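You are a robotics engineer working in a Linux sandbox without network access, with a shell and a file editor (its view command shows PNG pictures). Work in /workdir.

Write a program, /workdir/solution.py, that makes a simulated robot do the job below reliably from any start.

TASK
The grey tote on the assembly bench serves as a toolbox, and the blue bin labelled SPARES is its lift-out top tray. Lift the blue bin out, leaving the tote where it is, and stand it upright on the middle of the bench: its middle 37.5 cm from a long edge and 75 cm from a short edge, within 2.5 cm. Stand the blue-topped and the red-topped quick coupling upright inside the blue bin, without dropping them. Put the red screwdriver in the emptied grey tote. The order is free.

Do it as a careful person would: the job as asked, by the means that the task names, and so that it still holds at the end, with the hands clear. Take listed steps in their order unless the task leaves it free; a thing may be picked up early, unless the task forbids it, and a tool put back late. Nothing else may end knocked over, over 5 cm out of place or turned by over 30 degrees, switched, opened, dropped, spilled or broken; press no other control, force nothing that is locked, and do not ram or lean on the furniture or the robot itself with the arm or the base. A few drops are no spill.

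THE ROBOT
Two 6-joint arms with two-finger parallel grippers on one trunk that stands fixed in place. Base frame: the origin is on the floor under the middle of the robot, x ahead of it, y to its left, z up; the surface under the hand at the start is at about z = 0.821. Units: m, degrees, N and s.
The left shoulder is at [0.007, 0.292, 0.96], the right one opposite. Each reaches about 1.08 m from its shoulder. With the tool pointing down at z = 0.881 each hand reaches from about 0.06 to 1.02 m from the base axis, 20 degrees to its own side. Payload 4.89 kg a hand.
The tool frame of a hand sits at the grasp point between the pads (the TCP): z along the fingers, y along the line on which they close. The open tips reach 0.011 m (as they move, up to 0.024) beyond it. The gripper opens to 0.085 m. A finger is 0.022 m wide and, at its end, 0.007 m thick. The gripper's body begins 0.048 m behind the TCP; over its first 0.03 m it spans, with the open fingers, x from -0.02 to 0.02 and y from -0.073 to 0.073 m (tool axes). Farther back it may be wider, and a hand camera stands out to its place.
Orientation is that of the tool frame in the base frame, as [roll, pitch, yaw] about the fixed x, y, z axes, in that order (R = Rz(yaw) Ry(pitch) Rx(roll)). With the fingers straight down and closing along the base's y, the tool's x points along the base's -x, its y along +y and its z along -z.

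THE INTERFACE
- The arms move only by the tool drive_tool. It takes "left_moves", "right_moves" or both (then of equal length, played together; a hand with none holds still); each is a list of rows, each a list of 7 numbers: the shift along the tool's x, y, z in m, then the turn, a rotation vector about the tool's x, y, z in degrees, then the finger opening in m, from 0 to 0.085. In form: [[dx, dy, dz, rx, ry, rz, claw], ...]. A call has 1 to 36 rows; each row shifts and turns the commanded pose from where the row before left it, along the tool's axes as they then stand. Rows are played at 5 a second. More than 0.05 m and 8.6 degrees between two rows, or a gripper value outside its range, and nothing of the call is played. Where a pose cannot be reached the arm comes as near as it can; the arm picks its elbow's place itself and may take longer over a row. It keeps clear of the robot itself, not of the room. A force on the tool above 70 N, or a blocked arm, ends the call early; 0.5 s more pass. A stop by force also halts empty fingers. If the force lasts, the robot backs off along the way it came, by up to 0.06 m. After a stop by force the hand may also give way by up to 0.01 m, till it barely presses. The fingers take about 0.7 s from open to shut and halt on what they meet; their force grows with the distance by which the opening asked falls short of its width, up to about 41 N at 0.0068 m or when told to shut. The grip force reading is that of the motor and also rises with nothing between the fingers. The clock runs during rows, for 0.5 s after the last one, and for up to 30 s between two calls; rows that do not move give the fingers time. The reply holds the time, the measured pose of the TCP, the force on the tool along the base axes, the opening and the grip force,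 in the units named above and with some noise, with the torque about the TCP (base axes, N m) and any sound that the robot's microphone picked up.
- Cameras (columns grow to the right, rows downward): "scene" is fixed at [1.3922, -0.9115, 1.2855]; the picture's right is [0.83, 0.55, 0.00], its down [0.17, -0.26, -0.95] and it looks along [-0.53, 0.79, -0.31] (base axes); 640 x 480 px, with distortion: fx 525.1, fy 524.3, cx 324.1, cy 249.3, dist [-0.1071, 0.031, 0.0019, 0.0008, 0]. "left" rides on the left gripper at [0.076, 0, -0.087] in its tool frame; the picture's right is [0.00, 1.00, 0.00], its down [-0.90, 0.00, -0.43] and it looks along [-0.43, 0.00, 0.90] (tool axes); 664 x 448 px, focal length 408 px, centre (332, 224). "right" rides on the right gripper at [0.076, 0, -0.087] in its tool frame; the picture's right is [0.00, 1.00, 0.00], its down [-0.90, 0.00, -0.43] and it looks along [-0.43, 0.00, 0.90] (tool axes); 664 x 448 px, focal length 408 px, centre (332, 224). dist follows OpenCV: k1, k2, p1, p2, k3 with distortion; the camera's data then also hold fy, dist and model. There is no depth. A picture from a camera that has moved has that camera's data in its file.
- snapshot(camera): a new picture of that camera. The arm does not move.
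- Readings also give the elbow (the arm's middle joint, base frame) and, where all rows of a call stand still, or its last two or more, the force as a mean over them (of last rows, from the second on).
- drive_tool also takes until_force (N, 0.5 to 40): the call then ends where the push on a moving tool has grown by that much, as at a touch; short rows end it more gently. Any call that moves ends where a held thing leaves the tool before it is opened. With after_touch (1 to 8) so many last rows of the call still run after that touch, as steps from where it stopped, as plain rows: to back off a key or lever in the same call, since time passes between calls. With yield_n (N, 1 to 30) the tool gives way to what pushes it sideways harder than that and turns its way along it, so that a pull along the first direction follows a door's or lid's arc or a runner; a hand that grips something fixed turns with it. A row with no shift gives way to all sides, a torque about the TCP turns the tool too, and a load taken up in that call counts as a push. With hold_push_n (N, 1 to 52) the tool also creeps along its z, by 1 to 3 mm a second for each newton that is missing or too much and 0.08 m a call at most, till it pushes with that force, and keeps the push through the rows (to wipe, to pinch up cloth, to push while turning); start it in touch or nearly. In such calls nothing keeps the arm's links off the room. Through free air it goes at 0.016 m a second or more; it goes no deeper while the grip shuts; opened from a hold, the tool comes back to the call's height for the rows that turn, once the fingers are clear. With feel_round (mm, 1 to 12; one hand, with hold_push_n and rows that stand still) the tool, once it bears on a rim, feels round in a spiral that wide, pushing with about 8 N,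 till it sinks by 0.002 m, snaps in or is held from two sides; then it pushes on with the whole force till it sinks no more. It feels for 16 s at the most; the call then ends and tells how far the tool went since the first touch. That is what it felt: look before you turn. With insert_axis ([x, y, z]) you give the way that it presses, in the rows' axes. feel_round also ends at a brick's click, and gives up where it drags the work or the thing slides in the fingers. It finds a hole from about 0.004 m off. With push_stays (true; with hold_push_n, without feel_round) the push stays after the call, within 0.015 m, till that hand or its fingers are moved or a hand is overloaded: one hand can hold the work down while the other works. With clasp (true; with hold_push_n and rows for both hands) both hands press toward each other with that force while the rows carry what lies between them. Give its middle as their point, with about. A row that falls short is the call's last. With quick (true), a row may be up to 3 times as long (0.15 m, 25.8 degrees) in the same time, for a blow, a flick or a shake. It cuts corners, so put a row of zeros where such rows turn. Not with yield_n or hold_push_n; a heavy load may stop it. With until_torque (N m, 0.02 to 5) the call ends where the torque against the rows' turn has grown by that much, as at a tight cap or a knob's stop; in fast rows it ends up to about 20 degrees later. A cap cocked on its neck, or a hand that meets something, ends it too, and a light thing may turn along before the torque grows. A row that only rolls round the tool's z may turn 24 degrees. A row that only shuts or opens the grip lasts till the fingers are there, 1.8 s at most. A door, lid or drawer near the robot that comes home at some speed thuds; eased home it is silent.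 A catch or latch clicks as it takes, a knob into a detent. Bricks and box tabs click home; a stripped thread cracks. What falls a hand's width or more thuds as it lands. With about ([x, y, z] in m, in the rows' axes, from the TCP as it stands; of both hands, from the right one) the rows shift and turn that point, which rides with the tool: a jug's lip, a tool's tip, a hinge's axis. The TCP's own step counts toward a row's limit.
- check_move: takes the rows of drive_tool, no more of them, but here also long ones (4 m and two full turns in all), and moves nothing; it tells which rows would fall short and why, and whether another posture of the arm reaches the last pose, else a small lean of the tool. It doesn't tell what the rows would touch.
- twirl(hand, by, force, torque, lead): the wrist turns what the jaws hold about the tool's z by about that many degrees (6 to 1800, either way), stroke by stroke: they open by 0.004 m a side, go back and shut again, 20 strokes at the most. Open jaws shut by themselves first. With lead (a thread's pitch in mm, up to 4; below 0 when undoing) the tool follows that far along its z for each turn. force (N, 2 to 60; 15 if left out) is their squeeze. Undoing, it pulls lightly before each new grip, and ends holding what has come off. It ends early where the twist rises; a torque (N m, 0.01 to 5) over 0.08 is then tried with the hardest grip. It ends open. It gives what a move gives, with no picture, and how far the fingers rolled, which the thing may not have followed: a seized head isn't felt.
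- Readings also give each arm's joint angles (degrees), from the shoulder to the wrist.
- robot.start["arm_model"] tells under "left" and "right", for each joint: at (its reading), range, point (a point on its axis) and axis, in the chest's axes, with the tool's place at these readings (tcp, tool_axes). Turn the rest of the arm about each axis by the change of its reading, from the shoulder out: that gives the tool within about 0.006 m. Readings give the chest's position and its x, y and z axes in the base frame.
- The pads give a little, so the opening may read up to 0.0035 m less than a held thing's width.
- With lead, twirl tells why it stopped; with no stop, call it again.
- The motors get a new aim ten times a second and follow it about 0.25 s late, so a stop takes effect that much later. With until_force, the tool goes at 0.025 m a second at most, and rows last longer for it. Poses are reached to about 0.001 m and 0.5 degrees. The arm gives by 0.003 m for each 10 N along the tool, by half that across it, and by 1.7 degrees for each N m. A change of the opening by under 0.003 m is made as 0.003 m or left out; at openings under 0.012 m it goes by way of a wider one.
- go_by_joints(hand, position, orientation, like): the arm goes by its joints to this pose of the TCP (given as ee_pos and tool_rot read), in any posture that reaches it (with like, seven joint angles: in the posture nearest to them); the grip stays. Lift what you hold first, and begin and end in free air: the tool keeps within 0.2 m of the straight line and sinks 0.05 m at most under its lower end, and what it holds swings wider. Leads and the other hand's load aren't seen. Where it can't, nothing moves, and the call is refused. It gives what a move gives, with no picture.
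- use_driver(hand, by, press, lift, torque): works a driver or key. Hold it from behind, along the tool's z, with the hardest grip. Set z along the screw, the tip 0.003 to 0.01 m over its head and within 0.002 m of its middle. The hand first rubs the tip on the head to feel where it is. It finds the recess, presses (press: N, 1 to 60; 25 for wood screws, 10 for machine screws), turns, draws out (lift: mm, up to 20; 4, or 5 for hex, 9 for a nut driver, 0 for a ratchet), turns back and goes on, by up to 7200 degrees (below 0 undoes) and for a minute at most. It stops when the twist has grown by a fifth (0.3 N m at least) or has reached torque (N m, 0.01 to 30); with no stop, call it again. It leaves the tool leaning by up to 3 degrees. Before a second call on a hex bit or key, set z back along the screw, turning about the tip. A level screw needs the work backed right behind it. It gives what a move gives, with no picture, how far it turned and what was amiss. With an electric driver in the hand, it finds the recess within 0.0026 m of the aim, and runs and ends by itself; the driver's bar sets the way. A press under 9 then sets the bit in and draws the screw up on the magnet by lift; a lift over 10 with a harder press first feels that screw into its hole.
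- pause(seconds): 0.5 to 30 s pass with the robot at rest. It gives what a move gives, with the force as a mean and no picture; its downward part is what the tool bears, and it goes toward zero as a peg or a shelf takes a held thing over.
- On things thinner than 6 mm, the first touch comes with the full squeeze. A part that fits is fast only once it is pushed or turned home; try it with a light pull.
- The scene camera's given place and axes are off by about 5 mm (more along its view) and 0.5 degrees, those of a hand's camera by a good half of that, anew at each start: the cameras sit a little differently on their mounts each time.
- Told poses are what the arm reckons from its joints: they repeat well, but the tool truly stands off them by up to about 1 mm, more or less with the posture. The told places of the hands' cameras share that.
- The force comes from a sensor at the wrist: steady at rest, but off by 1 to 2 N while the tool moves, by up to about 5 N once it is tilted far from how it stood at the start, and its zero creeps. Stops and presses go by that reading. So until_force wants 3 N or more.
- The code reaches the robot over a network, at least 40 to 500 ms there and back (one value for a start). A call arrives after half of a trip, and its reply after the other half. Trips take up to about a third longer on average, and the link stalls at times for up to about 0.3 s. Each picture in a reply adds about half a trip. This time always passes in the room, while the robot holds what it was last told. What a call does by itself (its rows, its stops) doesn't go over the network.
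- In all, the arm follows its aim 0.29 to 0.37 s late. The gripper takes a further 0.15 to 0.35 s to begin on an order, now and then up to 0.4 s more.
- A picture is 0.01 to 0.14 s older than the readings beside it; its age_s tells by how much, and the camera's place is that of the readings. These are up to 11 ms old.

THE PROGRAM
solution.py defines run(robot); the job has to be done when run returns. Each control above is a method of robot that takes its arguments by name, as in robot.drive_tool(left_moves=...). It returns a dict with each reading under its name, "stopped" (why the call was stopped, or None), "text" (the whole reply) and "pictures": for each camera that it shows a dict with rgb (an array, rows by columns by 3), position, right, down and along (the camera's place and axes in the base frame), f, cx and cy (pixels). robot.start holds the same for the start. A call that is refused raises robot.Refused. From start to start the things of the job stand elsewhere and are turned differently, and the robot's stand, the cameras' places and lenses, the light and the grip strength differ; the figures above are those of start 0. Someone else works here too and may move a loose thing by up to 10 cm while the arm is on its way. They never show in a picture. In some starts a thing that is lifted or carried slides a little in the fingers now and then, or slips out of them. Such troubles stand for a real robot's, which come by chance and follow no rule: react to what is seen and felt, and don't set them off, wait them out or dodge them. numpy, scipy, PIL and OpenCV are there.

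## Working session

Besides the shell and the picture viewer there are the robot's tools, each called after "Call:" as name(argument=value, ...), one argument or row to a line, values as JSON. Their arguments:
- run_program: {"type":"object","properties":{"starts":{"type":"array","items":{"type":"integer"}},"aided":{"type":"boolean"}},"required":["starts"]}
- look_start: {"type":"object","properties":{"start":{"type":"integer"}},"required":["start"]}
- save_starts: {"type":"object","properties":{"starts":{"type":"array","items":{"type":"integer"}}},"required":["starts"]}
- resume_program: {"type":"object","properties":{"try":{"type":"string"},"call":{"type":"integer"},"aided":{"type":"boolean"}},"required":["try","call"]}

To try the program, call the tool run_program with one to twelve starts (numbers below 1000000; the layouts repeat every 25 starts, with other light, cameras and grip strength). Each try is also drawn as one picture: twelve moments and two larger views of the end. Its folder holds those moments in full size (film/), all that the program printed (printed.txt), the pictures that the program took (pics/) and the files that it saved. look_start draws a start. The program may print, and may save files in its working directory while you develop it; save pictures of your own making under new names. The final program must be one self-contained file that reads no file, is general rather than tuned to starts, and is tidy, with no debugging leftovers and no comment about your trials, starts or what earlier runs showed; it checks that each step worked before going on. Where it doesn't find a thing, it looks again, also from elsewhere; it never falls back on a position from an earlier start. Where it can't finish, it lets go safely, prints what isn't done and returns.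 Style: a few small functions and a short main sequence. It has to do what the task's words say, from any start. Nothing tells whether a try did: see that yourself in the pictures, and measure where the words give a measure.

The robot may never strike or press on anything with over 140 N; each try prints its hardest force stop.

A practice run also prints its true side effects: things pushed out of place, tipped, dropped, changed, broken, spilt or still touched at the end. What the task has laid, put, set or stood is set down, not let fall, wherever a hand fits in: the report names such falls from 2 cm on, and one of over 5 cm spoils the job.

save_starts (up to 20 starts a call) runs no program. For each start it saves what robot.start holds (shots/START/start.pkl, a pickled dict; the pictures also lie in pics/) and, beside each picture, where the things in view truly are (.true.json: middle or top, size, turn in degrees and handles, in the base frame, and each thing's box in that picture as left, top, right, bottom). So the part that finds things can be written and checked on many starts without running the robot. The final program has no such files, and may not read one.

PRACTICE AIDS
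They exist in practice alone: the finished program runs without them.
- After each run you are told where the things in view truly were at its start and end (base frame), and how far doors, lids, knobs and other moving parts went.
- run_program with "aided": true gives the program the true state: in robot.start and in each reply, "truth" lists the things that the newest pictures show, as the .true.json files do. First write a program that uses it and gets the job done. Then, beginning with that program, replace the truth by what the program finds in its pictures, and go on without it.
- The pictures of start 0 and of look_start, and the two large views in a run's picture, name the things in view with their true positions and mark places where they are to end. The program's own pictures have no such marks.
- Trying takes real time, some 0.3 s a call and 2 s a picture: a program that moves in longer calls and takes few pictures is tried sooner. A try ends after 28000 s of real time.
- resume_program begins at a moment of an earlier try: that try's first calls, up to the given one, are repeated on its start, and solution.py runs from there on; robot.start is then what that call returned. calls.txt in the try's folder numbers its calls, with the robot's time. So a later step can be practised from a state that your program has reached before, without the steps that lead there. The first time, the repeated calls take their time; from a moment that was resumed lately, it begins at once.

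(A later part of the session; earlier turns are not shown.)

```bash
cd /workdir && sed -n 1,420p solution.py
```

```text
"""Lift the blue bin out of the grey tote on to the middle of the bench, stand
both quick couplings in the bin and lay the screwdriver in the tote.

The hand cameras find each thing by fitting its outline to a patch of its colour. A
thing is moved with the arm and grip that leave the most room, set down by touch and
then looked at again.

Lengths are in metres, angles in degrees, poses are 4 x 4 matrices in the base frame.
"""
from collections import namedtuple
from contextlib import suppress
from itertools import product

import cv2
import numpy as np
from scipy.optimize import least_squares
from scipy.spatial import ConvexHull, cKDTree
from scipy.spatial.transform import Rotation

BENCH_Z = 0.822
BENCH_HALF = np.array([0.375, 0.75])
TEAL_HALF_WIDTH = 0.372         # the bench's top without its dark edging
FLOOR = 0.003                   # the thickness of a bin's floor
OPEN = 0.085
RELEASE = 0.014                 # how much wider than a thing the fingers open to let it go
MAX_STRETCH = 0.809             # from the shoulder to the wrist
MAX_ROLL = 170
RISE = 0.14                     # the height at which things are carried
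TIGHT, ENOUGH = 0.004, 0.018    # the least gap round the hand, and the most that counts
GOOD_SCORE = 0.012              # a move rated lower is made in two stages
TRIES, ROUNDS = 4, 3
# Places from which a hand camera overlooks the bench: x, y, lean.
LOOKOUTS = [(0.58, 0.42, 0), (0.58, -0.31, 0), (0.62, -0.05, -12), (0.66, 0.25, -20),
            (0.62, 0.55, -12), (0.66, -0.45, -20), (0.48, 0.1, 0)]
# Colours: lowest hue, highest hue, least saturation.
TEAL = (135, 205, 0.16)
BIN_BLUES = [(222, 262, 0.5), (215, 262, 0.4)]
CAP_BLUES = [(200, hue, 0.42) for hue in (222, 226, 230, 234)]
REDS = [(-25, 20, 0.42), (-25, 20, 0.6)]
UP = np.array([0.0, 0.0, 1.0])


class Trouble(Exception):
    """A step did not work; the robot has to look again."""


# Geometry

def pose(x=0.0, y=0.0, z=0.0, yaw=0.0, pitch=0.0, roll=0.0):
    """One pose, or a stack with a pose for each combination of the listed values."""
    values = np.meshgrid(x, y, z, roll, pitch, yaw, indexing="ij")
    values = np.reshape(values, (6, -1)).T
    frames = np.tile(np.eye(4), (len(values), 1, 1))
    frames[:, :3, 3] = values[:, :3]
    frames[:, :3, :3] = Rotation.from_euler("xyz", values[:, 3:], degrees=True).as_matrix()
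    return frames if len(frames) > 1 else frames[0]


def tool_pose(x, y, z, heading, lean):
    """Fingers down, the camera on the side of heading, the fingertips swung that way by lean."""
    return pose(x, y, z, heading, -np.asarray(lean), 180)


def moved(frames, points):
    return points @ np.swapaxes(frames[..., :3, :3], -1, -2) + frames[..., None, :3, 3]


def shifted(frames, offset):
    frames = frames.copy()
    frames[..., :3, 3] += offset
    return frames


def between(start, end):
    """The step from one pose to another in the first one's axes: shift and rotation vector."""
    step = np.linalg.inv(start) @ end
    return np.r_[step[:3, 3], Rotation.from_matrix(step[:3, :3]).as_rotvec(degrees=True)]


def apart(one, other):
    return np.linalg.norm((one - other)[:2, 3])


def lying(frame):
    return frame[2, 2] < 0.9


def unit(vectors):
    return vectors / np.linalg.norm(vectors, axis=-1, keepdims=True)


# Shapes

def loop(corners, per_side):
    """Points along the sides of a polygon."""
    return np.linspace(corners, np.roll(corners, 1, axis=0), per_side).reshape(-1, 3)


def rings(*profile):
    """Points on a body of revolution about z, from (z, radius) pairs."""
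    angle = np.linspace(0, 2 * np.pi, 24, endpoint=False)
    return np.vstack([np.c_[r * np.cos(angle), r * np.sin(angle), np.full(24, z)]
                      for z, r in profile])


def hopper_rim(half_width, half_length, lip, height):
    """The corners of an open-fronted bin's rim; its low front faces -y."""
    side = np.array([(half_width, -half_length, lip), (half_width, 0.05 - half_length, height),
                     (half_width, half_length - 0.01, height)])
    return np.vstack([side, side[::-1] * (-1, 1, 1)])


def hopper_foot(rim):
    return np.c_[rim[:, 0], np.maximum(rim[:, 1], -rim[:, 1].max()), np.zeros(len(rim))]


def hopper_walls(rim, ledge):
    walls = np.linspace(loop(hopper_foot(rim), 50), loop(rim, 50), 24).reshape(-1, 3)
    return np.vstack([walls, loop(ledge, 40)])


def finger_balls(opening):
    """One finger and its links as balls (x, y, z, radius) in the tool frame."""
    pad = opening / 2
    tip = np.sqrt(0.057 ** 2 - (pad - 0.0055) ** 2) - 0.0325
    joint, knuckle = (pad + 0.0255, tip - 0.047), (0.061, -0.073)
    links = [((pad + 0.0035, tip - 0.0035), (pad + 0.0035, tip - 0.035), 0.0075, 0.004),
             ((pad + 0.009, tip - 0.012), (pad + 0.012, tip - 0.045), 0.005, 0.005),
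             (joint, knuckle, 0.008, 0.0065), (joint, (0.013, -0.073), 0.013, 0.0065)]
    return np.array([(x, y, z, radius) for start, end, half, radius in links
                     for y, z in np.linspace(start, end, 4) for x in (-half, half)])


def hand_balls(opening):
    """The fingers, the gripper's body, the box on its back and its camera as balls."""
    finger = finger_balls(opening)
    box = list(product((-0.047, -0.036), (-0.008, 0.008), (-0.087, -0.107), [0.008]))
    body = [(0, -0.02, -0.068, 0.02), (0, 0.02, -0.068, 0.02), (0, 0, -0.115, 0.043),
            (0, 0, -0.16, 0.043), (0, 0, -0.24, 0.06), (0.081, 0, -0.097, 0.021)]
    return np.vstack([finger, finger * (1, -1, 1, 1), box, body])


def pinch(x, y, z, heading, lean, depth):
    """A grip that has the given point between the pads, depth beyond the TCP."""
    return tool_pose(x, y, z, heading, lean) @ pose(z=-depth)


def pinch_low(x, heading, lean):
    """A grip on something that lies along x, with the fingertips just clear of the bench."""
    height = 0.003 + 0.011 * (np.cos(np.radians(lean)) + abs(np.sin(np.radians(lean))))
    return pinch(x, 0, height, heading, lean, 0.013)


# outline: the convex parts that have its colour; solid: points on its surface;
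# grips: tool poses in its own frame; width: between the pads; opening: of the fingers round it;
# least_share: of a patch that its outline must cover; rests: how it can rest on a level.
Shape = namedtuple("Shape", "colours outline solid grips width opening least_share rests",
                   defaults=[0.76, [pose()]])

BIN_RIM = hopper_rim(0.074, 0.1055, 0.053, 0.115)
BIN_LEDGE = np.array([(0.061, 0.095, 0.115), (0.061, 0.1055, 0.115),
                      (-0.061, 0.1055, 0.115), (-0.061, 0.095, 0.115)])
BIN = Shape(BIN_BLUES, [np.vstack([BIN_RIM, hopper_foot(BIN_RIM)]),
                        np.vstack([BIN_LEDGE, BIN_LEDGE - 0.01 * UP])],
            hopper_walls(BIN_RIM * (0.955, 1, 1), BIN_LEDGE),
            np.array([pinch(x, 0, 0.093, heading, lean, 0.005) for x in (-0.0705, 0.0705)
                      for heading in (-90, 90) for lean in range(0, 55, 10)]),
            0.003, 0.035)

TOTE_RIM = hopper_rim(0.13, 0.1155, 0.042, 0.09)
TOTE = Shape(None, [], hopper_walls(TOTE_RIM * (0.985, 1, 1), BIN_LEDGE * (1.8, 1.1, 0.78)),
             None, None, None)

ALONG_X = pose(z=0.014, pitch=90)
SCREWDRIVER = Shape(REDS,
                    [moved(ALONG_X, rings(*part)) for part in (
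                        [(-0.1, 0.007), (-0.096, 0.012), (-0.078, 0.015), (-0.04, 0.0145),
                         (-0.02, 0.011)], [(-0.02, 0.011), (-0.005, 0.015), (0, 0.006)],
                        [(0, 0.0035), (0.085, 0.0035)])],
                    moved(ALONG_X, rings(*np.linspace((-0.101, 0.014), (0, 0.014), 14),
                                         *np.linspace((0, 0.003), (0.101, 0.003), 14))),
                    np.array([pinch_low(-0.05, heading, lean) for heading in (0, 180)
                              for lean in range(-20, 50, 10)]), 0.031, 0.06, 0.62)

FOOT = rings(*np.linspace((0.001, 0.015), (0.03, 0.012), 8))
COUPLING = Shape(None, [rings((0.04, 0.018), (0.062, 0.018))],
                 rings(*np.linspace((0, 0.019), (0.062, 0.018), 9)),
                 np.array([pinch(0, 0, 0.055, 0, lean, 0.01 if abs(lean) < 50 else 0.012)
                           for lean in (*range(0, 50, 5), 55, 65, 75, -55)]),
                 0.036, 0.07, rests=[pose(), pose(z=0.018, pitch=90)])

SHAPES = {"bin": BIN, "tote": TOTE, "screwdriver": SCREWDRIVER,
          "blue coupling": COUPLING._replace(colours=CAP_BLUES),
          "red coupling": COUPLING._replace(colours=REDS)}
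COUPLINGS = ("blue coupling", "red coupling")
LOOSE = ("bin", "screwdriver", *COUPLINGS)


# Seeing

class View:
    """A hand camera's picture, with the camera's pose and the part that the hand hides."""

    def __init__(self, picture, mount_error, tool, opening):
        self.frame = np.eye(4)
        self.frame[:3] = np.transpose([picture[k] for k in ("right", "down", "along", "position")])
        self.frame = self.frame @ mount_error
        self.f, self.centre = picture["f"], np.array([picture["cx"], picture["cy"]])
        smooth = cv2.GaussianBlur(picture["rgb"].astype(np.float32) / 255, (0, 0), 1.0)
        self.hue, self.saturation, self.value = cv2.split(cv2.cvtColor(smooth, cv2.COLOR_RGB2HSV))
        self.brightness = np.log(smooth.mean(axis=2) + 0.03)
        self.clear = np.zeros(self.hue.shape, np.uint8)
        self.clear[2:-2, 2:-2] = 1
        balls = finger_balls(opening)
        corners = balls[:, None, :3] + 1.25 * balls[:, None, 3:] * list(product((-1, 1), repeat=3))
        for side, part in product((1, -1), np.reshape(corners, (2, -1, 3))):
            self.hide(moved(tool, part * (1, side, 1)))

    def project(self, points):
        local = moved(np.linalg.inv(self.frame), points)
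        return self.centre + self.f * local[..., :2] / np.maximum(local[..., 2:], 0.01)

    def at_height(self, pixels, z):
        rays = np.c_[(pixels - self.centre) / self.f, np.ones(len(pixels))] @ self.frame[:3, :3].T
        return self.frame[:3, 3] + rays * (z - self.frame[2, 3]) / np.minimum(rays[:, 2:], -0.05)

    def fill(self, image, points, value):
        corners = cv2.convexHull(np.round(self.project(points)).astype(np.int32))
        cv2.fillConvexPoly(image, corners, value)

    def sample(self, image, points):
        column, row = np.moveaxis(np.round(self.project(points)).astype(int), -1, 0)
        return image[row.clip(0, image.shape[0] - 1), column.clip(0, image.shape[1] - 1)]

    def blobs(self, colour):
        """The outer contour of each patch of a colour."""
        low, high, saturation = colour
        mask = ((self.hue - low) % 360 < high - low) & (self.saturation > saturation)
        mask = (mask & (self.value > 0.08)).astype(np.uint8)
        mask = cv2.morphologyEx(mask, cv2.MORPH_OPEN, np.ones((2, 2), np.uint8))
        contours = cv2.findContours(mask, cv2.RETR_EXTERNAL, cv2.CHAIN_APPROX_NONE)[0]
        return [contour[:, 0] for contour in contours if cv2.contourArea(contour) > 100]

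    def hide(self, points):
        self.fill(self.clear, points, 0)

    def unhidden(self, contour):
        return contour[self.clear[contour[:, 1], contour[:, 0]] > 0]

    def shows(self, shape, frame):
        return self.sample(self.clear, moved(frame, shape.solid)).mean() >= 0.7

    def silhouette(self, parts, frame):
        image = np.zeros_like(self.clear)
        for part in parts:
            self.fill(image, moved(frame, part), 1)
        return image


def align(view, image, start, bright, dark, reach, turn, lift=0.0):
    """Search, coarse to fine, for the pose with the most contrast between two sets of points."""
    best, steps = start, np.linspace(-1, 1, 13)
    for scale in (1, 0.3, 0.1):
        frames = best @ pose(*[steps * scale * span if span else 0
                               for span in (reach, reach, lift, turn)])
        high, low = (view.sample(image, moved(frames, points)) for points in (bright, dark))
        scores = np.nan_to_num(np.tanh(2 * (high - low))).mean(axis=1)
        best = frames[scores.argmax()]
    return best, scores.max()


def mount_error(view, tool, opening):
    """How far the camera sits off its given place, from the pale strip on each fingertip."""
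    def beside_edges(gap):
        y = opening / 2
        inner, outer, rear = y + 0.0015 + gap, y + 0.007 - gap, gap - 0.0265
        edges = np.vstack([np.linspace((0.011, inner, -0.025), (0.011, inner, 0.008), 10),
                           np.linspace((0.011, outer, -0.025), (0.011, outer, -0.01), 5),
                           np.linspace((0.011, y + 0.003, rear), (0.011, y + 0.0055, rear), 4),
                           np.linspace((0.008, y, 0.011 + gap), (-0.008, y, 0.011 + gap), 6)])
        return np.vstack([edges, edges * (1, -1, 1)])
    seen, score = align(view, view.brightness, tool, beside_edges(0.0007), beside_edges(-0.0007),
                        0.008, 0, 0.008)
    if score < 0.4:
        return np.eye(4)
    return pose(*(tool - seen)[:3, 3] @ view.frame[:3, :3])


def find_bench(views):
    """The pose of the middle of the bench, from the outer edges of its teal top."""
    edges = [view.at_height(view.unhidden(max(blobs, key=cv2.contourArea)), BENCH_Z)
             for view in views if (blobs := view.blobs(TEAL))]
    if sum(map(len, edges)) < 240:
        return None
    points = np.vstack(edges)

    def beyond_edges(v):
        x, y, _ = moved(np.linalg.inv(pose(v[0], v[1], 0, v[2])), points).T
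        return np.array([-x - TEAL_HALF_WIDTH, y - v[3], -y - v[3], x - TEAL_HALF_WIDTH])

    low, high = np.percentile(points[:, :2], [1, 99], axis=0)
    v = [low[0] + TEAL_HALF_WIDTH, (low[1] + high[1]) / 2, 0, BENCH_HALF[1]]
    for scale in (0.02, 0.005):
        v = least_squares(lambda v: beyond_edges(v).max(axis=0), v, loss="arctan", f_scale=scale,
                          x_scale=[1, 1, 100, 1]).x
    on_edges = (np.abs(beyond_edges(v)[:3]) < 0.008).sum(axis=1)
    if on_edges.min() > 80 and abs(v[3] - BENCH_HALF[1]) < 0.02:
        return pose(v[0], v[1], BENCH_Z, v[2])
    return None


def fit_outline(view, parts, edge, start, trusted=False):
    """Slide and turn a pose on its level till the outline lies on the edge pixels."""
    def placed(v):
        return shifted(pose(v[0], v[1], 0, v[2]) @ shifted(start, -start[:3, 3]), start[:3, 3])

    def misfit(v, slack):
        frame = placed(v)
        sides = [ConvexHull(view.project(moved(frame, part))).equations for part in parts]
        gaps = np.min([(edge @ s[:, :2].T + s[:, 2]).max(axis=1) for s in sides], axis=0)
        pull_back = v * (1, 1, 0.0015) * (2000 if trusted else 200)
        return np.r_[np.arcsinh(gaps / slack) * slack, pull_back]

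    v = np.zeros(3)
    for slack in [2] if trusted else [20, 2]:
        v = least_squares(misfit, v, args=[slack], x_scale=[1, 1, 500], max_nfev=25).x
    return placed(v)


def overlap(view, parts, frame, patch):
    """The share that a shape and a patch of colour have in common, where nothing hides them."""
    drawn = view.silhouette(parts, frame)
    return cv2.countNonZero(drawn & patch & view.clear) / max(
        1, cv2.countNonZero((drawn | patch) & view.clear))


def first_guesses(view, shape, contour, patch):
    """For each way that the shape can rest, the poses that cover a patch of colour best."""
    middle = shape.outline[0].mean(axis=0)
    moments = cv2.moments(contour)
    pixel = np.array([[moments["m10"], moments["m01"]]]) / moments["m00"]
    guesses = []
    for rest in shape.rests:
        frames = pose(z=BENCH_Z, yaw=range(0, 360, 15)) @ rest
        centres = moved(frames, middle[None])[:, 0]
        frames = shifted(frames, view.at_height(pixel, centres[0, 2]) - centres)
        shares = np.array([overlap(view, shape.outline, frame, patch) for frame in frames])
        peaks = (shares >= np.roll(shares, 1)) & (shares >= np.roll(shares, -1)) & (shares > 0.35)
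        guesses += list(frames[peaks][np.argsort(-shares[peaks])][:4])
    return guesses


def match(view, shape, contour, expected):
    """How well a shape can cover one patch of colour, and in which pose.

    Where several poses fit about as well, the expected one and upright ones are preferred.
    """
    patch = cv2.fillPoly(np.zeros_like(view.clear), [contour], 1)
    edge = view.unhidden(contour)
    if len(edge) < 30:
        return 0, None
    fits, pixels = [], edge[::len(edge) // 200 + 1]
    tracked = expected is not None and overlap(view, shape.outline, expected, patch) > 0.3
    if tracked:
        fits.append(fit_outline(view, shape.outline, pixels, expected, trusted=True))
    if len(edge) > (0.9 if tracked else 0.6) * len(contour):
        fits += [fit_outline(view, shape.outline, pixels, guess)
                 for guess in first_guesses(view, shape, contour, patch)]
    if not fits:
        return 0, None
    shares = [overlap(view, shape.outline, frame, patch) - 0.1 * lying(frame) for frame in fits]
    shares[0] += 0.03 * tracked
    best = int(np.argmax(shares))
    enough = shares[best] > (0.6 if lying(fits[best]) else shape.least_share)
    if enough and (tracked and best == 0 or view.shows(shape, fits[best])):
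        return shares[best], fits[best]
    return 0, None


def foot_first(view, frame):
    """A lying coupling's cap fits either way round; its steel foot stands out from the ground."""
    both = np.array([frame, frame @ pose(z=0.102, pitch=180)])
    foot, *grounds = [view.sample(view.brightness, moved(both, FOOT + (0, side, 0)))
                      for side in (0, -0.035, 0.035)]
    return both[np.abs(foot - np.array(grounds)).min(axis=0).mean(axis=1).argmax()]


def find(view, shape, expected=None):
    """How well a thing shows in a picture, and its pose; None if it doesn't show."""
    matches = [match(view, shape, contour, expected)
               for colour in shape.colours for contour in view.blobs(colour)]
    return max(matches, key=lambda found: found[0], default=(0, None))


def find_tote(view, expected):
    """The tote's pose from above: its inner walls are darker than the bench round its rim."""
    def beside_rim(gap):
        return loop(TOTE_RIM + gap * np.sign(TOTE_RIM) * (1, 1, 0), 20)

    def search(start, outer, inner, reach, turn):
        return align(view, grey, start, beside_rim(outer), beside_rim(inner), reach, turn)

    grey = np.where((view.clear > 0) & (view.saturation < 0.55), 2.5 * view.brightness, np.nan)
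    starts = expected, search(expected, 0.01, -0.012, 0.12, 30)[0]
    frame, score = max((search(start, 0.001, -0.006, 0.02, 5) for start in starts),
                       key=lambda found: found[1])
    return frame if score > 0.45 else None

# Moving

class Arm:
    """One arm: its reach, its moves and its camera."""

    def __init__(self, robot, name):
        self.robot, self.name, self.readings = robot, name, robot.start
        model = robot.start["arm_model"][name]
        points, axes = np.array(model["point"]), np.array(model["axis"])
        self.base = points[0] + robot.start["chest position"]
        self.side = np.sign(self.base[1])
        self.offset = abs((points[6] - points[0]) @ axes[1])
```

```bash
cd /workdir && sed -n 421,760p solution.py
```

```text
        self.wrist_link = abs((points[6] - points[5]) @ axes[5])
        self.hand_length = abs((model["tcp"] - points[5]) @ axes[6])
        self.parking = tool_pose(0.42, 0.5 * self.side, 1.25, 180, 0)
        self.opening = OPEN
        self.mount_error = None

    def read(self, what):
        return self.readings[f"{self.name}_{what}"]

    @property
    def pose(self):
        return pose(*self.read("ee_pos"), *self.read("tool_rot")[::-1])

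    def wrist(self, frames):
        """The first wrist joint's place, its axis, and the axis of the second one."""
        centre = frames[..., :3, 3] - self.hand_length * frames[..., :3, 2] - self.base
        x, y = centre[..., 0], centre[..., 1]
        bearing = np.arctan2(y, x) + self.side * np.arcsin(self.offset / np.hypot(x, y).clip(0.2))
        across = np.stack([-np.sin(bearing), np.cos(bearing), 0 * bearing], axis=-1)
        outward = unit(np.cross(frames[..., :3, 2], across))
        joint = centre - self.wrist_link * outward + self.side * self.offset * across
        return joint, across, outward

    def stretch(self, frames):
        return np.linalg.norm(self.wrist(frames)[0], axis=-1)

    def roll(self, frames):
        along = -(self.wrist(frames)[2][..., None] * frames[..., :3, :2]).sum(axis=-2)
        return np.degrees(np.arctan2(along[..., 1], along[..., 0]))

    def reaches(self, frames):
        return (self.stretch(frames) < MAX_STRETCH) & (np.abs(self.roll(frames)) < MAX_ROLL)

    def above(self, frames, rise):
        """Poses raised by so much, and drawn in where the arm would not reach them."""
        frames = shifted(frames, rise * UP)
        inward = -unit(self.wrist(frames)[0] * (1, 1, 0))
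        excess = np.maximum(0, self.stretch(frames) - MAX_STRETCH + 0.002) * (rise > 0)
        return shifted(frames, 1.1 * excess[..., None] * inward)

    def viewpoint(self, point):
        """A pose within reach from which the camera looks down on a point as steeply as it can."""
        frames = tool_pose(*point, range(0, 360, 10), range(0, 65, 5)) @ pose(0.09, 0, -0.24)
        costs = (frames[:, 2, :3] @ (-0.43, 0, 0.9) + 1e-3 * np.maximum(150, abs(self.roll(frames)))
                 + 1e-4 * abs(self.roll(frames) - self.roll(self.pose)))
        return frames[np.where(self.reaches(frames), costs, self.stretch(frames)).argmin()]

    def balls(self, frames, opening):
        """Centres and radii of balls that fill the hand, the wrist and the forearm."""
        hand = hand_balls(opening)
        joint, across, _ = self.wrist(frames)
        links = [joint * share for share in (1, 0.88, 0.76)]
        links += [joint - self.side * self.offset * share * across for share in (0.5, 1)]
        centres = np.concatenate([moved(frames, hand[:, :3]), self.base + np.stack(links, -2)], -2)
        return centres, np.r_[hand[:, 3], 0.06, 0.045, 0.045, 0.055, 0.055]

    def course(self, start, end, count):
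        """Poses on a straight line; where the direct turn is barred, the wrist rolls instead."""
        share = np.linspace(0, 1, count + 1)[:, None]
        frames = start + share[..., None] * (end - start)
        turns = Rotation.from_rotvec(share * between(start, end)[3:], degrees=True)
        direct = frames.copy()
        direct[:, :3, :3] = start[:3, :3] @ turns.as_matrix()
        roll = self.roll(direct)
        if (np.abs(np.diff(roll)).max() < 90 and np.abs(roll).max() < MAX_ROLL + 3
                and self.stretch(direct).max() < MAX_STRETCH + 0.003):
            return direct
        z = frames[:, :3, 2] = unit(frames[:, :3, 2])
        turns = Rotation.from_rotvec(-z * (roll[0] + share * (roll[-1] - roll[0])), degrees=True)
        x = turns.apply(-self.wrist(frames)[2])
        frames[:, :3, 0], frames[:, :3, 1] = x, np.cross(z, x)
        return frames

    def rows(self, start, end, stride):
        for count in range(1, 400):
            frames = self.course(start, end, count)
            rows = np.array([between(a, b) for a, b in zip(frames, frames[1:])])
            shift, turn = np.linalg.norm(rows.reshape(-1, 2, 3), axis=2).max(axis=0)
            if shift <= stride and turn <= 8:
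                break
        return rows

    def play(self, rows, **options):
        """Drive along rows; tells why the robot stopped early, if it did."""
        rows = [[*map(float, row), self.opening] for row in rows]
        for first in range(0, len(rows), 36):
            self.readings = self.robot.drive_tool(**{f"{self.name}_moves": rows[first:first + 36]},
                                                  **options)
            if self.readings["stopped"]:
                return self.readings["stopped"]
        return None

    def path(self, goals, stride):
        return np.vstack([self.rows(a, b, stride) for a, b in zip((self.pose, *goals), goals)])

    def go(self, *goals, stride=0.045, **options):
        if reason := self.play(self.path(goals, stride), **options):
            raise Trouble(f"the {self.name} arm stopped: {reason}")
        if np.linalg.norm((self.pose - goals[-1])[:3, 3]) > 0.008:
            raise Trouble(f"the {self.name} arm fell short")

    def lower(self, *goals):
        """Go on gently till something is touched; tells whether it was."""
        return bool(self.play(self.path(goals, 0.003), until_force=4))

    def rise(self, hand):
        """Go back up the way that leads down to a pose."""
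        self.go(*[self.above(hand, rise) for rise in (0.02, 0.05, RISE)], stride=0.015)

    def park(self):
        if np.linalg.norm((self.pose - self.parking)[:3, 3]) > 0.01:
            self.go(self.parking)

    def holds(self):
        return self.opening == 0 and self.read("width") > 0.0012

    def set_fingers(self, opening):
        self.opening = opening
        self.play(np.zeros((3, 6)))

    def look(self):
        picture = self.robot.snapshot(camera=self.name)["pictures"][self.name]
        width = self.read("width")
        if self.mount_error is None:
            view = View(picture, np.eye(4), self.pose, width)
            self.mount_error = mount_error(view, self.pose, width)
        return View(picture, self.mount_error, self.pose, width)


# Choosing grips and places

Plan = namedtuple("Plan", "score arm grip hand target")


def covered(name, frame, points, margin):
    """Which of the points lie within a thing's footprint."""
    local = moved(np.linalg.inv(frame), points)[..., :2]
    return (np.abs(local) < SHAPES[name].solid[:, :2].max(axis=0) + margin).all(axis=-1)


def surface(poses, name):
    return moved(poses[name], SHAPES[name].solid)


def inside(poses, name, container):
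    return (name != container and name in poses and container in poses
            and covered(container, poses[container], surface(poses, name), 0.008).all())


def obstacles(poses, name):
    """The surfaces of all things but one and its contents."""
    others = [surface(poses, other) for other in poses
              if other != name and not inside(poses, other, name)]
    return cKDTree(np.vstack([np.zeros((1, 3)), *others]))


def gap_to(tree, centres, radii):
    """The least gap between each set of balls and the obstacles, counted up to ENOUGH."""
    gaps = np.full(centres.shape[:-1], ENOUGH)
    radii = np.broadcast_to(radii, gaps.shape)
    for radius in np.unique(radii[:1]):
        near = (radii == radius) & (centres[..., 2] - radius < tree.maxes[2] + ENOUGH)
        gaps[near] = tree.query(centres[near], distance_upper_bound=radius + ENOUGH)[0] - radius
    return gaps.clip(max=ENOUGH).min(axis=-1)


def room_round(arm, hands, opening, tree, load):
    """The least gap round the arm and its load, for each tool pose."""
    centres, radii = arm.balls(hands, opening)
    gaps = gap_to(tree, centres, radii)
    if load is not None:
        gaps = np.minimum(gaps, gap_to(tree, moved(hands, load), 0.002))
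    return np.where((centres[..., 2] - radii).min(axis=-1) > BENCH_Z, gaps, 0)


def rate(arm, hands, opening, tree, load=None):
    """Rate tool poses by the room on the way down to them; -inf for those that won't do."""
    scores = np.where(arm.reaches(hands), ENOUGH, -np.inf)
    for rise in (0, 0.02, 0.05, RISE):
        fit = np.flatnonzero(scores > 0)
        frames = arm.above(hands[fit], rise)
        gaps = room_round(arm, frames, opening, tree, load)
        scores[fit] = np.where((gaps > TIGHT) & arm.reaches(frames),
                               np.minimum(scores[fit], gaps), -np.inf)
    strain = (0.04 * np.maximum(0, arm.stretch(hands) - 0.76)
              + 1e-4 * np.maximum(0, np.abs(arm.roll(hands)) - 160))
    return scores - strain - 0.01 * (1 + hands[:, 2, 2])


def load_of(shape, grip):
    """A sample of a held thing's surface, in the tool frame."""
    sample = np.random.default_rng(0).permutation(shape.solid)[:150]
    return moved(np.linalg.inv(grip), sample)


def rate_places(arm, shape, grip, targets, tree):
    return rate(arm, targets @ grip, shape.width + RELEASE, tree, load_of(shape, grip))


def choose(arms, name, poses, targets):
    """The best arm, grip and target for moving a thing, or None."""
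    shape, frame, tree = SHAPES[name], poses[name], obstacles(poses, name)
    turns = pose(yaw=range(0, 360, 10)) if name in COUPLINGS else pose()[None]
    best = None
    for arm, grip in product(arms, shape.grips):
        hands = frame @ turns @ grip
        taking = rate(arm, hands, shape.opening, tree)
        if taking.max() == -np.inf:
            continue
        placing = rate_places(arm, shape, grip, targets, tree)
        fit = np.flatnonzero(placing > -np.inf)
        if len(fit):
            rolls = np.abs(arm.roll(hands)[:, None] - arm.roll(targets[fit] @ grip))
            scores = (np.minimum(taking[:, None], placing[fit]) + 0.5 * placing[fit]
                      + 0.5 * taking[:, None] - 1e-5 * rolls
                      - 2e-6 * np.abs(arm.roll(hands) - arm.roll(arm.pose))[:, None])
            i, j = np.unravel_index(scores.argmax(), scores.shape)
            if best is None or scores[i, j] > best.score:
                best = Plan(scores[i, j], arm, grip, hands[i], targets[fit[j]])
    return best


# What the robot knows

class Cell:
    """The two arms, and what their cameras have shown of the bench."""

    def __init__(self, robot):
        self.arms = self.left, self.right = Arm(robot, "left"), Arm(robot, "right")
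        self.faults = (Trouble, robot.Refused)
        self.arm = self.left
        self.bench = None
        self.poses, self.merits = {}, {}
        self.held = self.grip = None

    def use(self, arm):
        """Give one arm the bench to itself."""
        (self.right if arm is self.left else self.left).park()
        self.arm = arm
        return arm

    def nearest(self, name):
        return min(self.arms, key=lambda arm: np.linalg.norm(arm.base - self.poses[name][:3, 3]))

    def believes(self, view, name, frame, merit, focus):
        """A sighting that is unlike the last one counts only if it fits better than that did."""
        near = name in self.poses and apart(frame, self.poses[name]) < 0.15
        if near and name == focus:
            return True
        on_bench = (np.abs(between(self.bench, frame)[:2]) < BENCH_HALF).all()
        return (on_bench and view.shows(SHAPES[name], frame)
                and (near and not lying(frame) or merit > self.merits.get(name, 0)))

    def note(self, name, frame):
        """Keep a thing's pose, resting on the bench or on the floor of what it is in."""
        self.poses[name] = frame
        if name == "bin":
            self.poses.setdefault("tote", frame @ pose(y=-0.004))
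        raised = inside(self.poses, name, "tote") or inside(self.poses, name, "bin")
        frame[2, 3] += BENCH_Z + FLOOR * raised - surface(self.poses, name)[:, 2].min()

    def take_in(self, view, focus=None):
        """Update the poses from a picture; gives the names of the things that it shows."""
        seen = set()
        for name in (name for name in LOOSE if name != self.held):
            merit, frame = find(view, SHAPES[name], self.poses.get(name))
            if frame is not None and self.believes(view, name, frame, merit, focus):
                self.note(name, frame)
                self.merits[name] = merit
                seen.add(name)
        if focus == "tote" and (frame := find_tote(view, self.poses["tote"])) is not None:
            self.poses["tote"] = frame
            seen.add("tote")
        return seen

    def look_down_on(self, name):
        """Look at a thing from above with the arm in use; gives the names of the things seen."""
        self.arm.opening = OPEN
        self.arm.go(self.arm.viewpoint(self.poses[name][:3, 3] + 0.05 * UP))
        view = self.arm.look()
        seen = self.take_in(view, name)
        if lying(self.poses[name]):
            self.poses[name] = foot_first(view, self.poses[name])
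        return seen

    def locate(self, name, arm):
        self.use(arm)
        if name not in self.look_down_on(name):
            raise Trouble(f"the {name} is not where it was")

    def confirm(self, name, tolerance):
        """Check that a thing is where it was; gives the small shift that the closer look shows."""
        outline = np.vstack(SHAPES[name].outline)
        before = moved(self.poses[name], outline)
        if name not in self.take_in(self.arm.look(), name):
            raise Trouble(f"the {name} is not where it was")
        after = moved(self.poses[name], outline)
        if cKDTree(before).query(after)[0].max() > tolerance:
            raise Trouble(f"the {name} has moved")
        return after.mean(axis=0) - before.mean(axis=0)

    def look_out(self, x, y, lean):
        arm = self.use(self.left if y > 0 else self.right)
        arm.opening = OPEN
        arm.go(tool_pose(x, y, 1.3, 180, lean))
        return arm.look()

    def look_into_containers(self):
        self.use(self.nearest("tote"))
        seen = self.look_down_on("tote")
        if "bin" in self.poses and not inside(self.poses, "bin", "tote"):
            seen |= self.look_down_on("bin")
        return seen

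    def look_again_or_forget(self, name):
        self.use(self.nearest(name))
        if name not in self.look_down_on(name):
            del self.poses[name]

    def survey(self):
        """Find the bench and every thing afresh, from as many places as it takes."""
        views, seen, self.merits = [], set(), {}
        if inside(self.poses, "bin", "tote"):
            del self.poses["tote"]
        for count, lookout in enumerate(LOOKOUTS):
            views.append(self.look_out(*lookout))
            if self.bench is None:
                self.bench = find_bench(views)
            while views and self.bench is not None:
                seen |= self.take_in(views.pop(0))
            if count and "tote" in self.poses and "tote" not in seen:
                seen |= self.look_into_containers()
            if seen == set(SHAPES) and not any(map(lying, self.poses.values())):
                break
        for name in LOOSE:
            if name in self.poses and name not in seen:
                self.look_again_or_forget(name)


# Places
```

```bash
cd /workdir && sed -n 761,1200p solution.py
```

```text
def middle_places(cell):
    """The middle of the bench, with the bin's low front turned a little towards the robot."""
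    return cell.bench @ pose(yaw=[-25, -28])


def spare_places(cell, name):
    """Free places on the near side of the bench, where both arms can reach."""
    places = cell.bench @ pose([-0.24, -0.2], np.arange(-0.15, 0.4, 0.05), 0, range(0, 360, 15))
    taken = obstacles(cell.poses, name).data
    if name != "bin":
        taken = np.vstack([taken, *moved(middle_places(cell), BIN.solid)])
    places = places[[not covered(name, place, taken, 0.035).any() for place in places]]
    off_centre = np.abs((places @ SHAPES[name].grips[0])[:, 1, 3])
    return places[np.argsort(off_centre)][:100]


def tote_places(cell):
    return cell.poses["tote"] @ pose(0, [-0.01, 0.01], FLOOR, [0, 180, 15, 195, -15, 165])


def bin_places(cell, name):
    """Places on the bin's floor; the first coupling leaves the front to the second."""
    first = not any(inside(cell.poses, other, "bin") for other in COUPLINGS if other != name)
    return cell.poses["bin"] @ pose(np.arange(-0.04, 0.041, 0.01),
                                    np.arange(0.005 if first else -0.065, 0.07, 0.01),
                                    FLOOR, range(0, 360, 10))


def in_place(cell, name):
    if name not in cell.poses:
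        return False
    if name == "bin":
        return apart(cell.poses[name], cell.bench) < 0.015
    if name == "screwdriver":
        return inside(cell.poses, name, "tote") and not inside(cell.poses, "bin", "tote")
    return inside(cell.poses, name, "bin") and not lying(cell.poses[name])


def in_the_way(cell, name):
    """Whether a thing stands where the bin is to go, or would be hard to take with it there."""
    if name not in cell.poses or inside(cell.poses, name, "bin"):
        return False
    middles = middle_places(cell)
    if covered("bin", middles, surface(cell.poses, name), 0.012).any():
        return True
    now, later = [choose(cell.arms, name, poses, spare_places(cell, name))
                  for poses in (cell.poses, {**cell.poses, "bin": middles[0]})]
    return now is not None and (later is None or later.score < min(GOOD_SCORE, now.score))


# Picking and placing

def pick(cell, name, plan):
    """Come down on a thing, checking its place on the way, grip it and lift it."""
    arm, shape = cell.arm, SHAPES[name]
    arm.opening = shape.opening
    arm.go(arm.above(plan.hand, RISE))
    arm.go(arm.above(plan.hand, 0.05), until_force=8)
    hand = shifted(plan.hand, cell.confirm(name, 0.012))
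    arm.go(arm.above(hand, 0.02), hand, until_force=8)
    cell.confirm(name, 0.01)
    arm.set_fingers(0)
    if not arm.holds() or abs(arm.read("width") - shape.width) > 0.008:
        raise Trouble(f"the fingers missed the {name}")
    cell.held, cell.grip = name, plan.grip
    arm.rise(hand)


def check_grip(cell, focus=None):
    """Check that the thing is still in the hand, and look at what is below it."""
    arm, shape = cell.arm, SHAPES[cell.held]
    view = arm.look()
    if not arm.holds():
        raise Trouble(f"the {cell.held} is not in the hand")
    view.hide(moved(arm.pose @ np.linalg.inv(cell.grip), shape.solid))
    cell.take_in(view, focus)


def best_place(cell, places):
    arm, name = cell.arm, cell.held
    scores = rate_places(arm, SHAPES[name], cell.grip, places, obstacles(cell.poses, name))
    scores -= 1e-5 * np.abs(arm.roll(places @ cell.grip) - arm.roll(arm.pose))
    if not (scores > -np.inf).any():
        raise Trouble(f"there is no room for the {name}")
    return places[scores.argmax()]


def put(cell, target, targets):
    """Carry the held thing to the best target, lower it till it bears and let go."""
    arm, name = cell.arm, cell.held
    check_grip(cell)
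    arm.go(arm.above(target @ cell.grip, RISE), stride=0.03)
    check_grip(cell, "bin")
    target = best_place(cell, targets())
    hand = target @ cell.grip
    arm.go(arm.above(hand, RISE))
    arm.go(arm.above(hand, 0.05), arm.above(hand, 0.025), until_force=8)
    check_grip(cell)
    if not arm.lower(arm.above(hand, 0.02), hand, shifted(hand, -0.012 * UP)):
        raise Trouble(f"the {name} did not come to rest")
    cell.poses[name], cell.held = target, None
    arm.set_fingers(SHAPES[name].width + RELEASE)
    arm.rise(hand)


def move(cell, name, targets, least_score=-np.inf):
    """Move a thing to one of the targets, unless no way is good enough; tells whether it did."""
    arm = cell.nearest(name)
    cell.locate(name, arm)
    plan = choose(cell.arms, name, cell.poses, targets())
    if plan is not None and plan.arm is not arm:
        cell.locate(name, plan.arm)
        plan = choose([plan.arm], name, cell.poses, targets())
    if plan is None or plan.score < least_score:
        return False
    pick(cell, name, plan)
    put(cell, plan.target, targets)
    cell.locate(name, plan.arm)
    return True


def set_aside(cell, name):
    move(cell, name, lambda: spare_places(cell, name))


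def bring(cell, name, targets):
    """Move a thing to its place, with a change of grip on the way where it needs one."""
    if not move(cell, name, targets, GOOD_SCORE):
        set_aside(cell, name)
        if not move(cell, name, targets):
            raise Trouble(f"there is no way to bring the {name} to its place")
    if not in_place(cell, name):
        raise Trouble(f"the {name} is not in its place")


def let_go(cell):
    """Set down what the arm in use may hold, and bring it clear of everything."""
    arm, name = cell.arm, cell.held
    if name and arm.holds():
        try:
            arm.rise(arm.pose)
            put(cell, best_place(cell, spare_places(cell, name)), lambda: spare_places(cell, name))
        except cell.faults:
            if arm.holds():
                arm.lower(shifted(arm.pose, (BENCH_Z + 0.02 - arm.pose[2, 3]) * UP))
    cell.held = None
    if arm.opening == 0:
        arm.set_fingers(min(OPEN, arm.read("width") + RELEASE))
    if arm.pose[2, 3] < BENCH_Z + 0.2:
        arm.rise(arm.pose)


# The job

def needs(cell, *names):
    for name in names:
        if name not in cell.poses:
            raise Trouble(f"the {name} is nowhere to be seen")


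def lift_bin_out(cell):
    needs(cell, "bin")
    if not in_place(cell, "bin"):
        for name in (*COUPLINGS, "screwdriver"):
            if in_the_way(cell, name):
                set_aside(cell, name)
        bring(cell, "bin", lambda: middle_places(cell))


def stow_screwdriver(cell):
    needs(cell, "screwdriver", "tote")
    if not in_place(cell, "screwdriver"):
        cell.locate("tote", cell.nearest("tote"))
        bring(cell, "screwdriver", lambda: tote_places(cell))


def load_coupling(cell, name):
    needs(cell, name, "bin")
    if not in_place(cell, name):
        bring(cell, name, lambda: bin_places(cell, name))


def persist(cell, step, *arguments):
    """Try a step; after any trouble, free the hand, look round and try it again."""
    for attempt in range(TRIES):
        try:
            if attempt:
                cell.survey()
            return step(cell, *arguments)
        except cell.faults as trouble:
            print(f"Trouble: {trouble}.")
            with suppress(*cell.faults):
                let_go(cell)


def run(robot):
    cell = Cell(robot)
    persist(cell, Cell.survey)
    for _ in range(ROUNDS):
        persist(cell, lift_bin_out)
        if in_place(cell, "bin"):
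            for name in COUPLINGS:
                persist(cell, load_coupling, name)
            persist(cell, stow_screwdriver)
        persist(cell, Cell.survey)
        undone = [name for name in LOOSE if not in_place(cell, name)]
        if not undone:
            break
    with suppress(*cell.faults):
        cell.arm.park()
    print("Not in place: " + ", ".join(undone) if undone else "The job is done.")


# ---- development logging
import time as _time
np.set_printoptions(precision=1, suppress=True, linewidth=200)
_logf = open("log.txt", "w") if "--offline" not in __import__("sys").argv else __import__("sys").stdout
def _log(*a):
    print(*a, file=_logf); _logf.flush()
def _fmt(f):
    e = Rotation.from_matrix(f[:3, :3]).as_euler("xyz", degrees=True)
    return f"{f[:3,3]*1000} rpy{e}"
def yaw_of(vector):
    return np.degrees(np.arctan2(vector[1], vector[0]))
_state = {"n": 0, "cell": None}
_play = Arm.play
def play(self, rows, **o):
    r = _play(self, rows, **o)
    _state["n"] += 1
    snd = [l for l in self.readings["text"].splitlines() if any(w in l.lower() for w in ("sound", "thud", "click", "heard", "short", "note"))]
    _log(f"  t{self.readings['t']:.1f} {self.name[0]} rows{len(rows)} {_fmt(self.pose)} w{self.read('width')*1000:.1f} F{np.array(self.read('force'))} {'UF' if o else ''} {(r or '')[:70]} {snd or ''}")
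    return r
Arm.play = play
_take = Cell.take_in
def take_in(self, view, focus=None):
    t = _time.process_time(); seen = _take(self, view, focus)
    _log(f"  LOOK({focus}) {_time.process_time()-t:.1f}s", "; ".join(f"{n} {self.poses[n][:3,3]*1000} {yaw_of(self.poses[n][:,2 if lying(self.poses[n]) else 0]):.0f} m{self.merits.get(n,0):.2f}" + (" LYING" if self.poses[n][2,2] < .9 else "") for n in sorted(seen)))
    return seen
Cell.take_in = take_in
_choose = choose
def choose(arms, name, poses, targets):
    t = _time.process_time(); p = _choose(arms, name, poses, targets)
    _log(f"CHOOSE {name} {_time.process_time()-t:.1f}s", p and f"{p.arm.name} score {p.score*1000:.1f} hand {_fmt(p.hand)} roll {p.arm.roll(p.hand):.0f} -> {_fmt(p.target)} roll {p.arm.roll(p.target@p.grip):.0f}")
    return p
def _log_grip(cell, view):
    shape, arm = SHAPES[cell.held], cell.arm
    e = arm.pose @ np.linalg.inv(cell.grip)
    o = max([0] + [overlap(view, shape.outline, e, cv2.fillPoly(np.zeros_like(view.clear), [c], 1)) for col in shape.colours for c in view.blobs(col)])
    _log(f"  INHAND {cell.held} iou {o:.2f}>{o:.2f} shift [0] turn 0 torque {np.array(arm.read('ft_torque'))*100}")
_init = Cell.__init__
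def _init2(self, robot):
    _init(self, robot); _state["cell"] = self
Cell.__init__ = _init2
_print = print
def print(*a, **k):
    if not k and _logf is not __import__("sys").stdout: _log("PRINT", *a)
    _print(*a, **k)
_look = Arm.look
def look(self):
    _state["pics"] = _state.get("pics", 0) + 1
    v = _look(self); _log(f"  PIC {_state['pics']} {self.name} w {self.read('width'):.4f}")
    if _state["cell"].held: _log_grip(_state["cell"], v)
    return v
Arm.look = look
_fb = find_bench
def find_bench(views):
    b = _fb(views); _log("BENCH", b if b is None else _fmt(b)); return b
```

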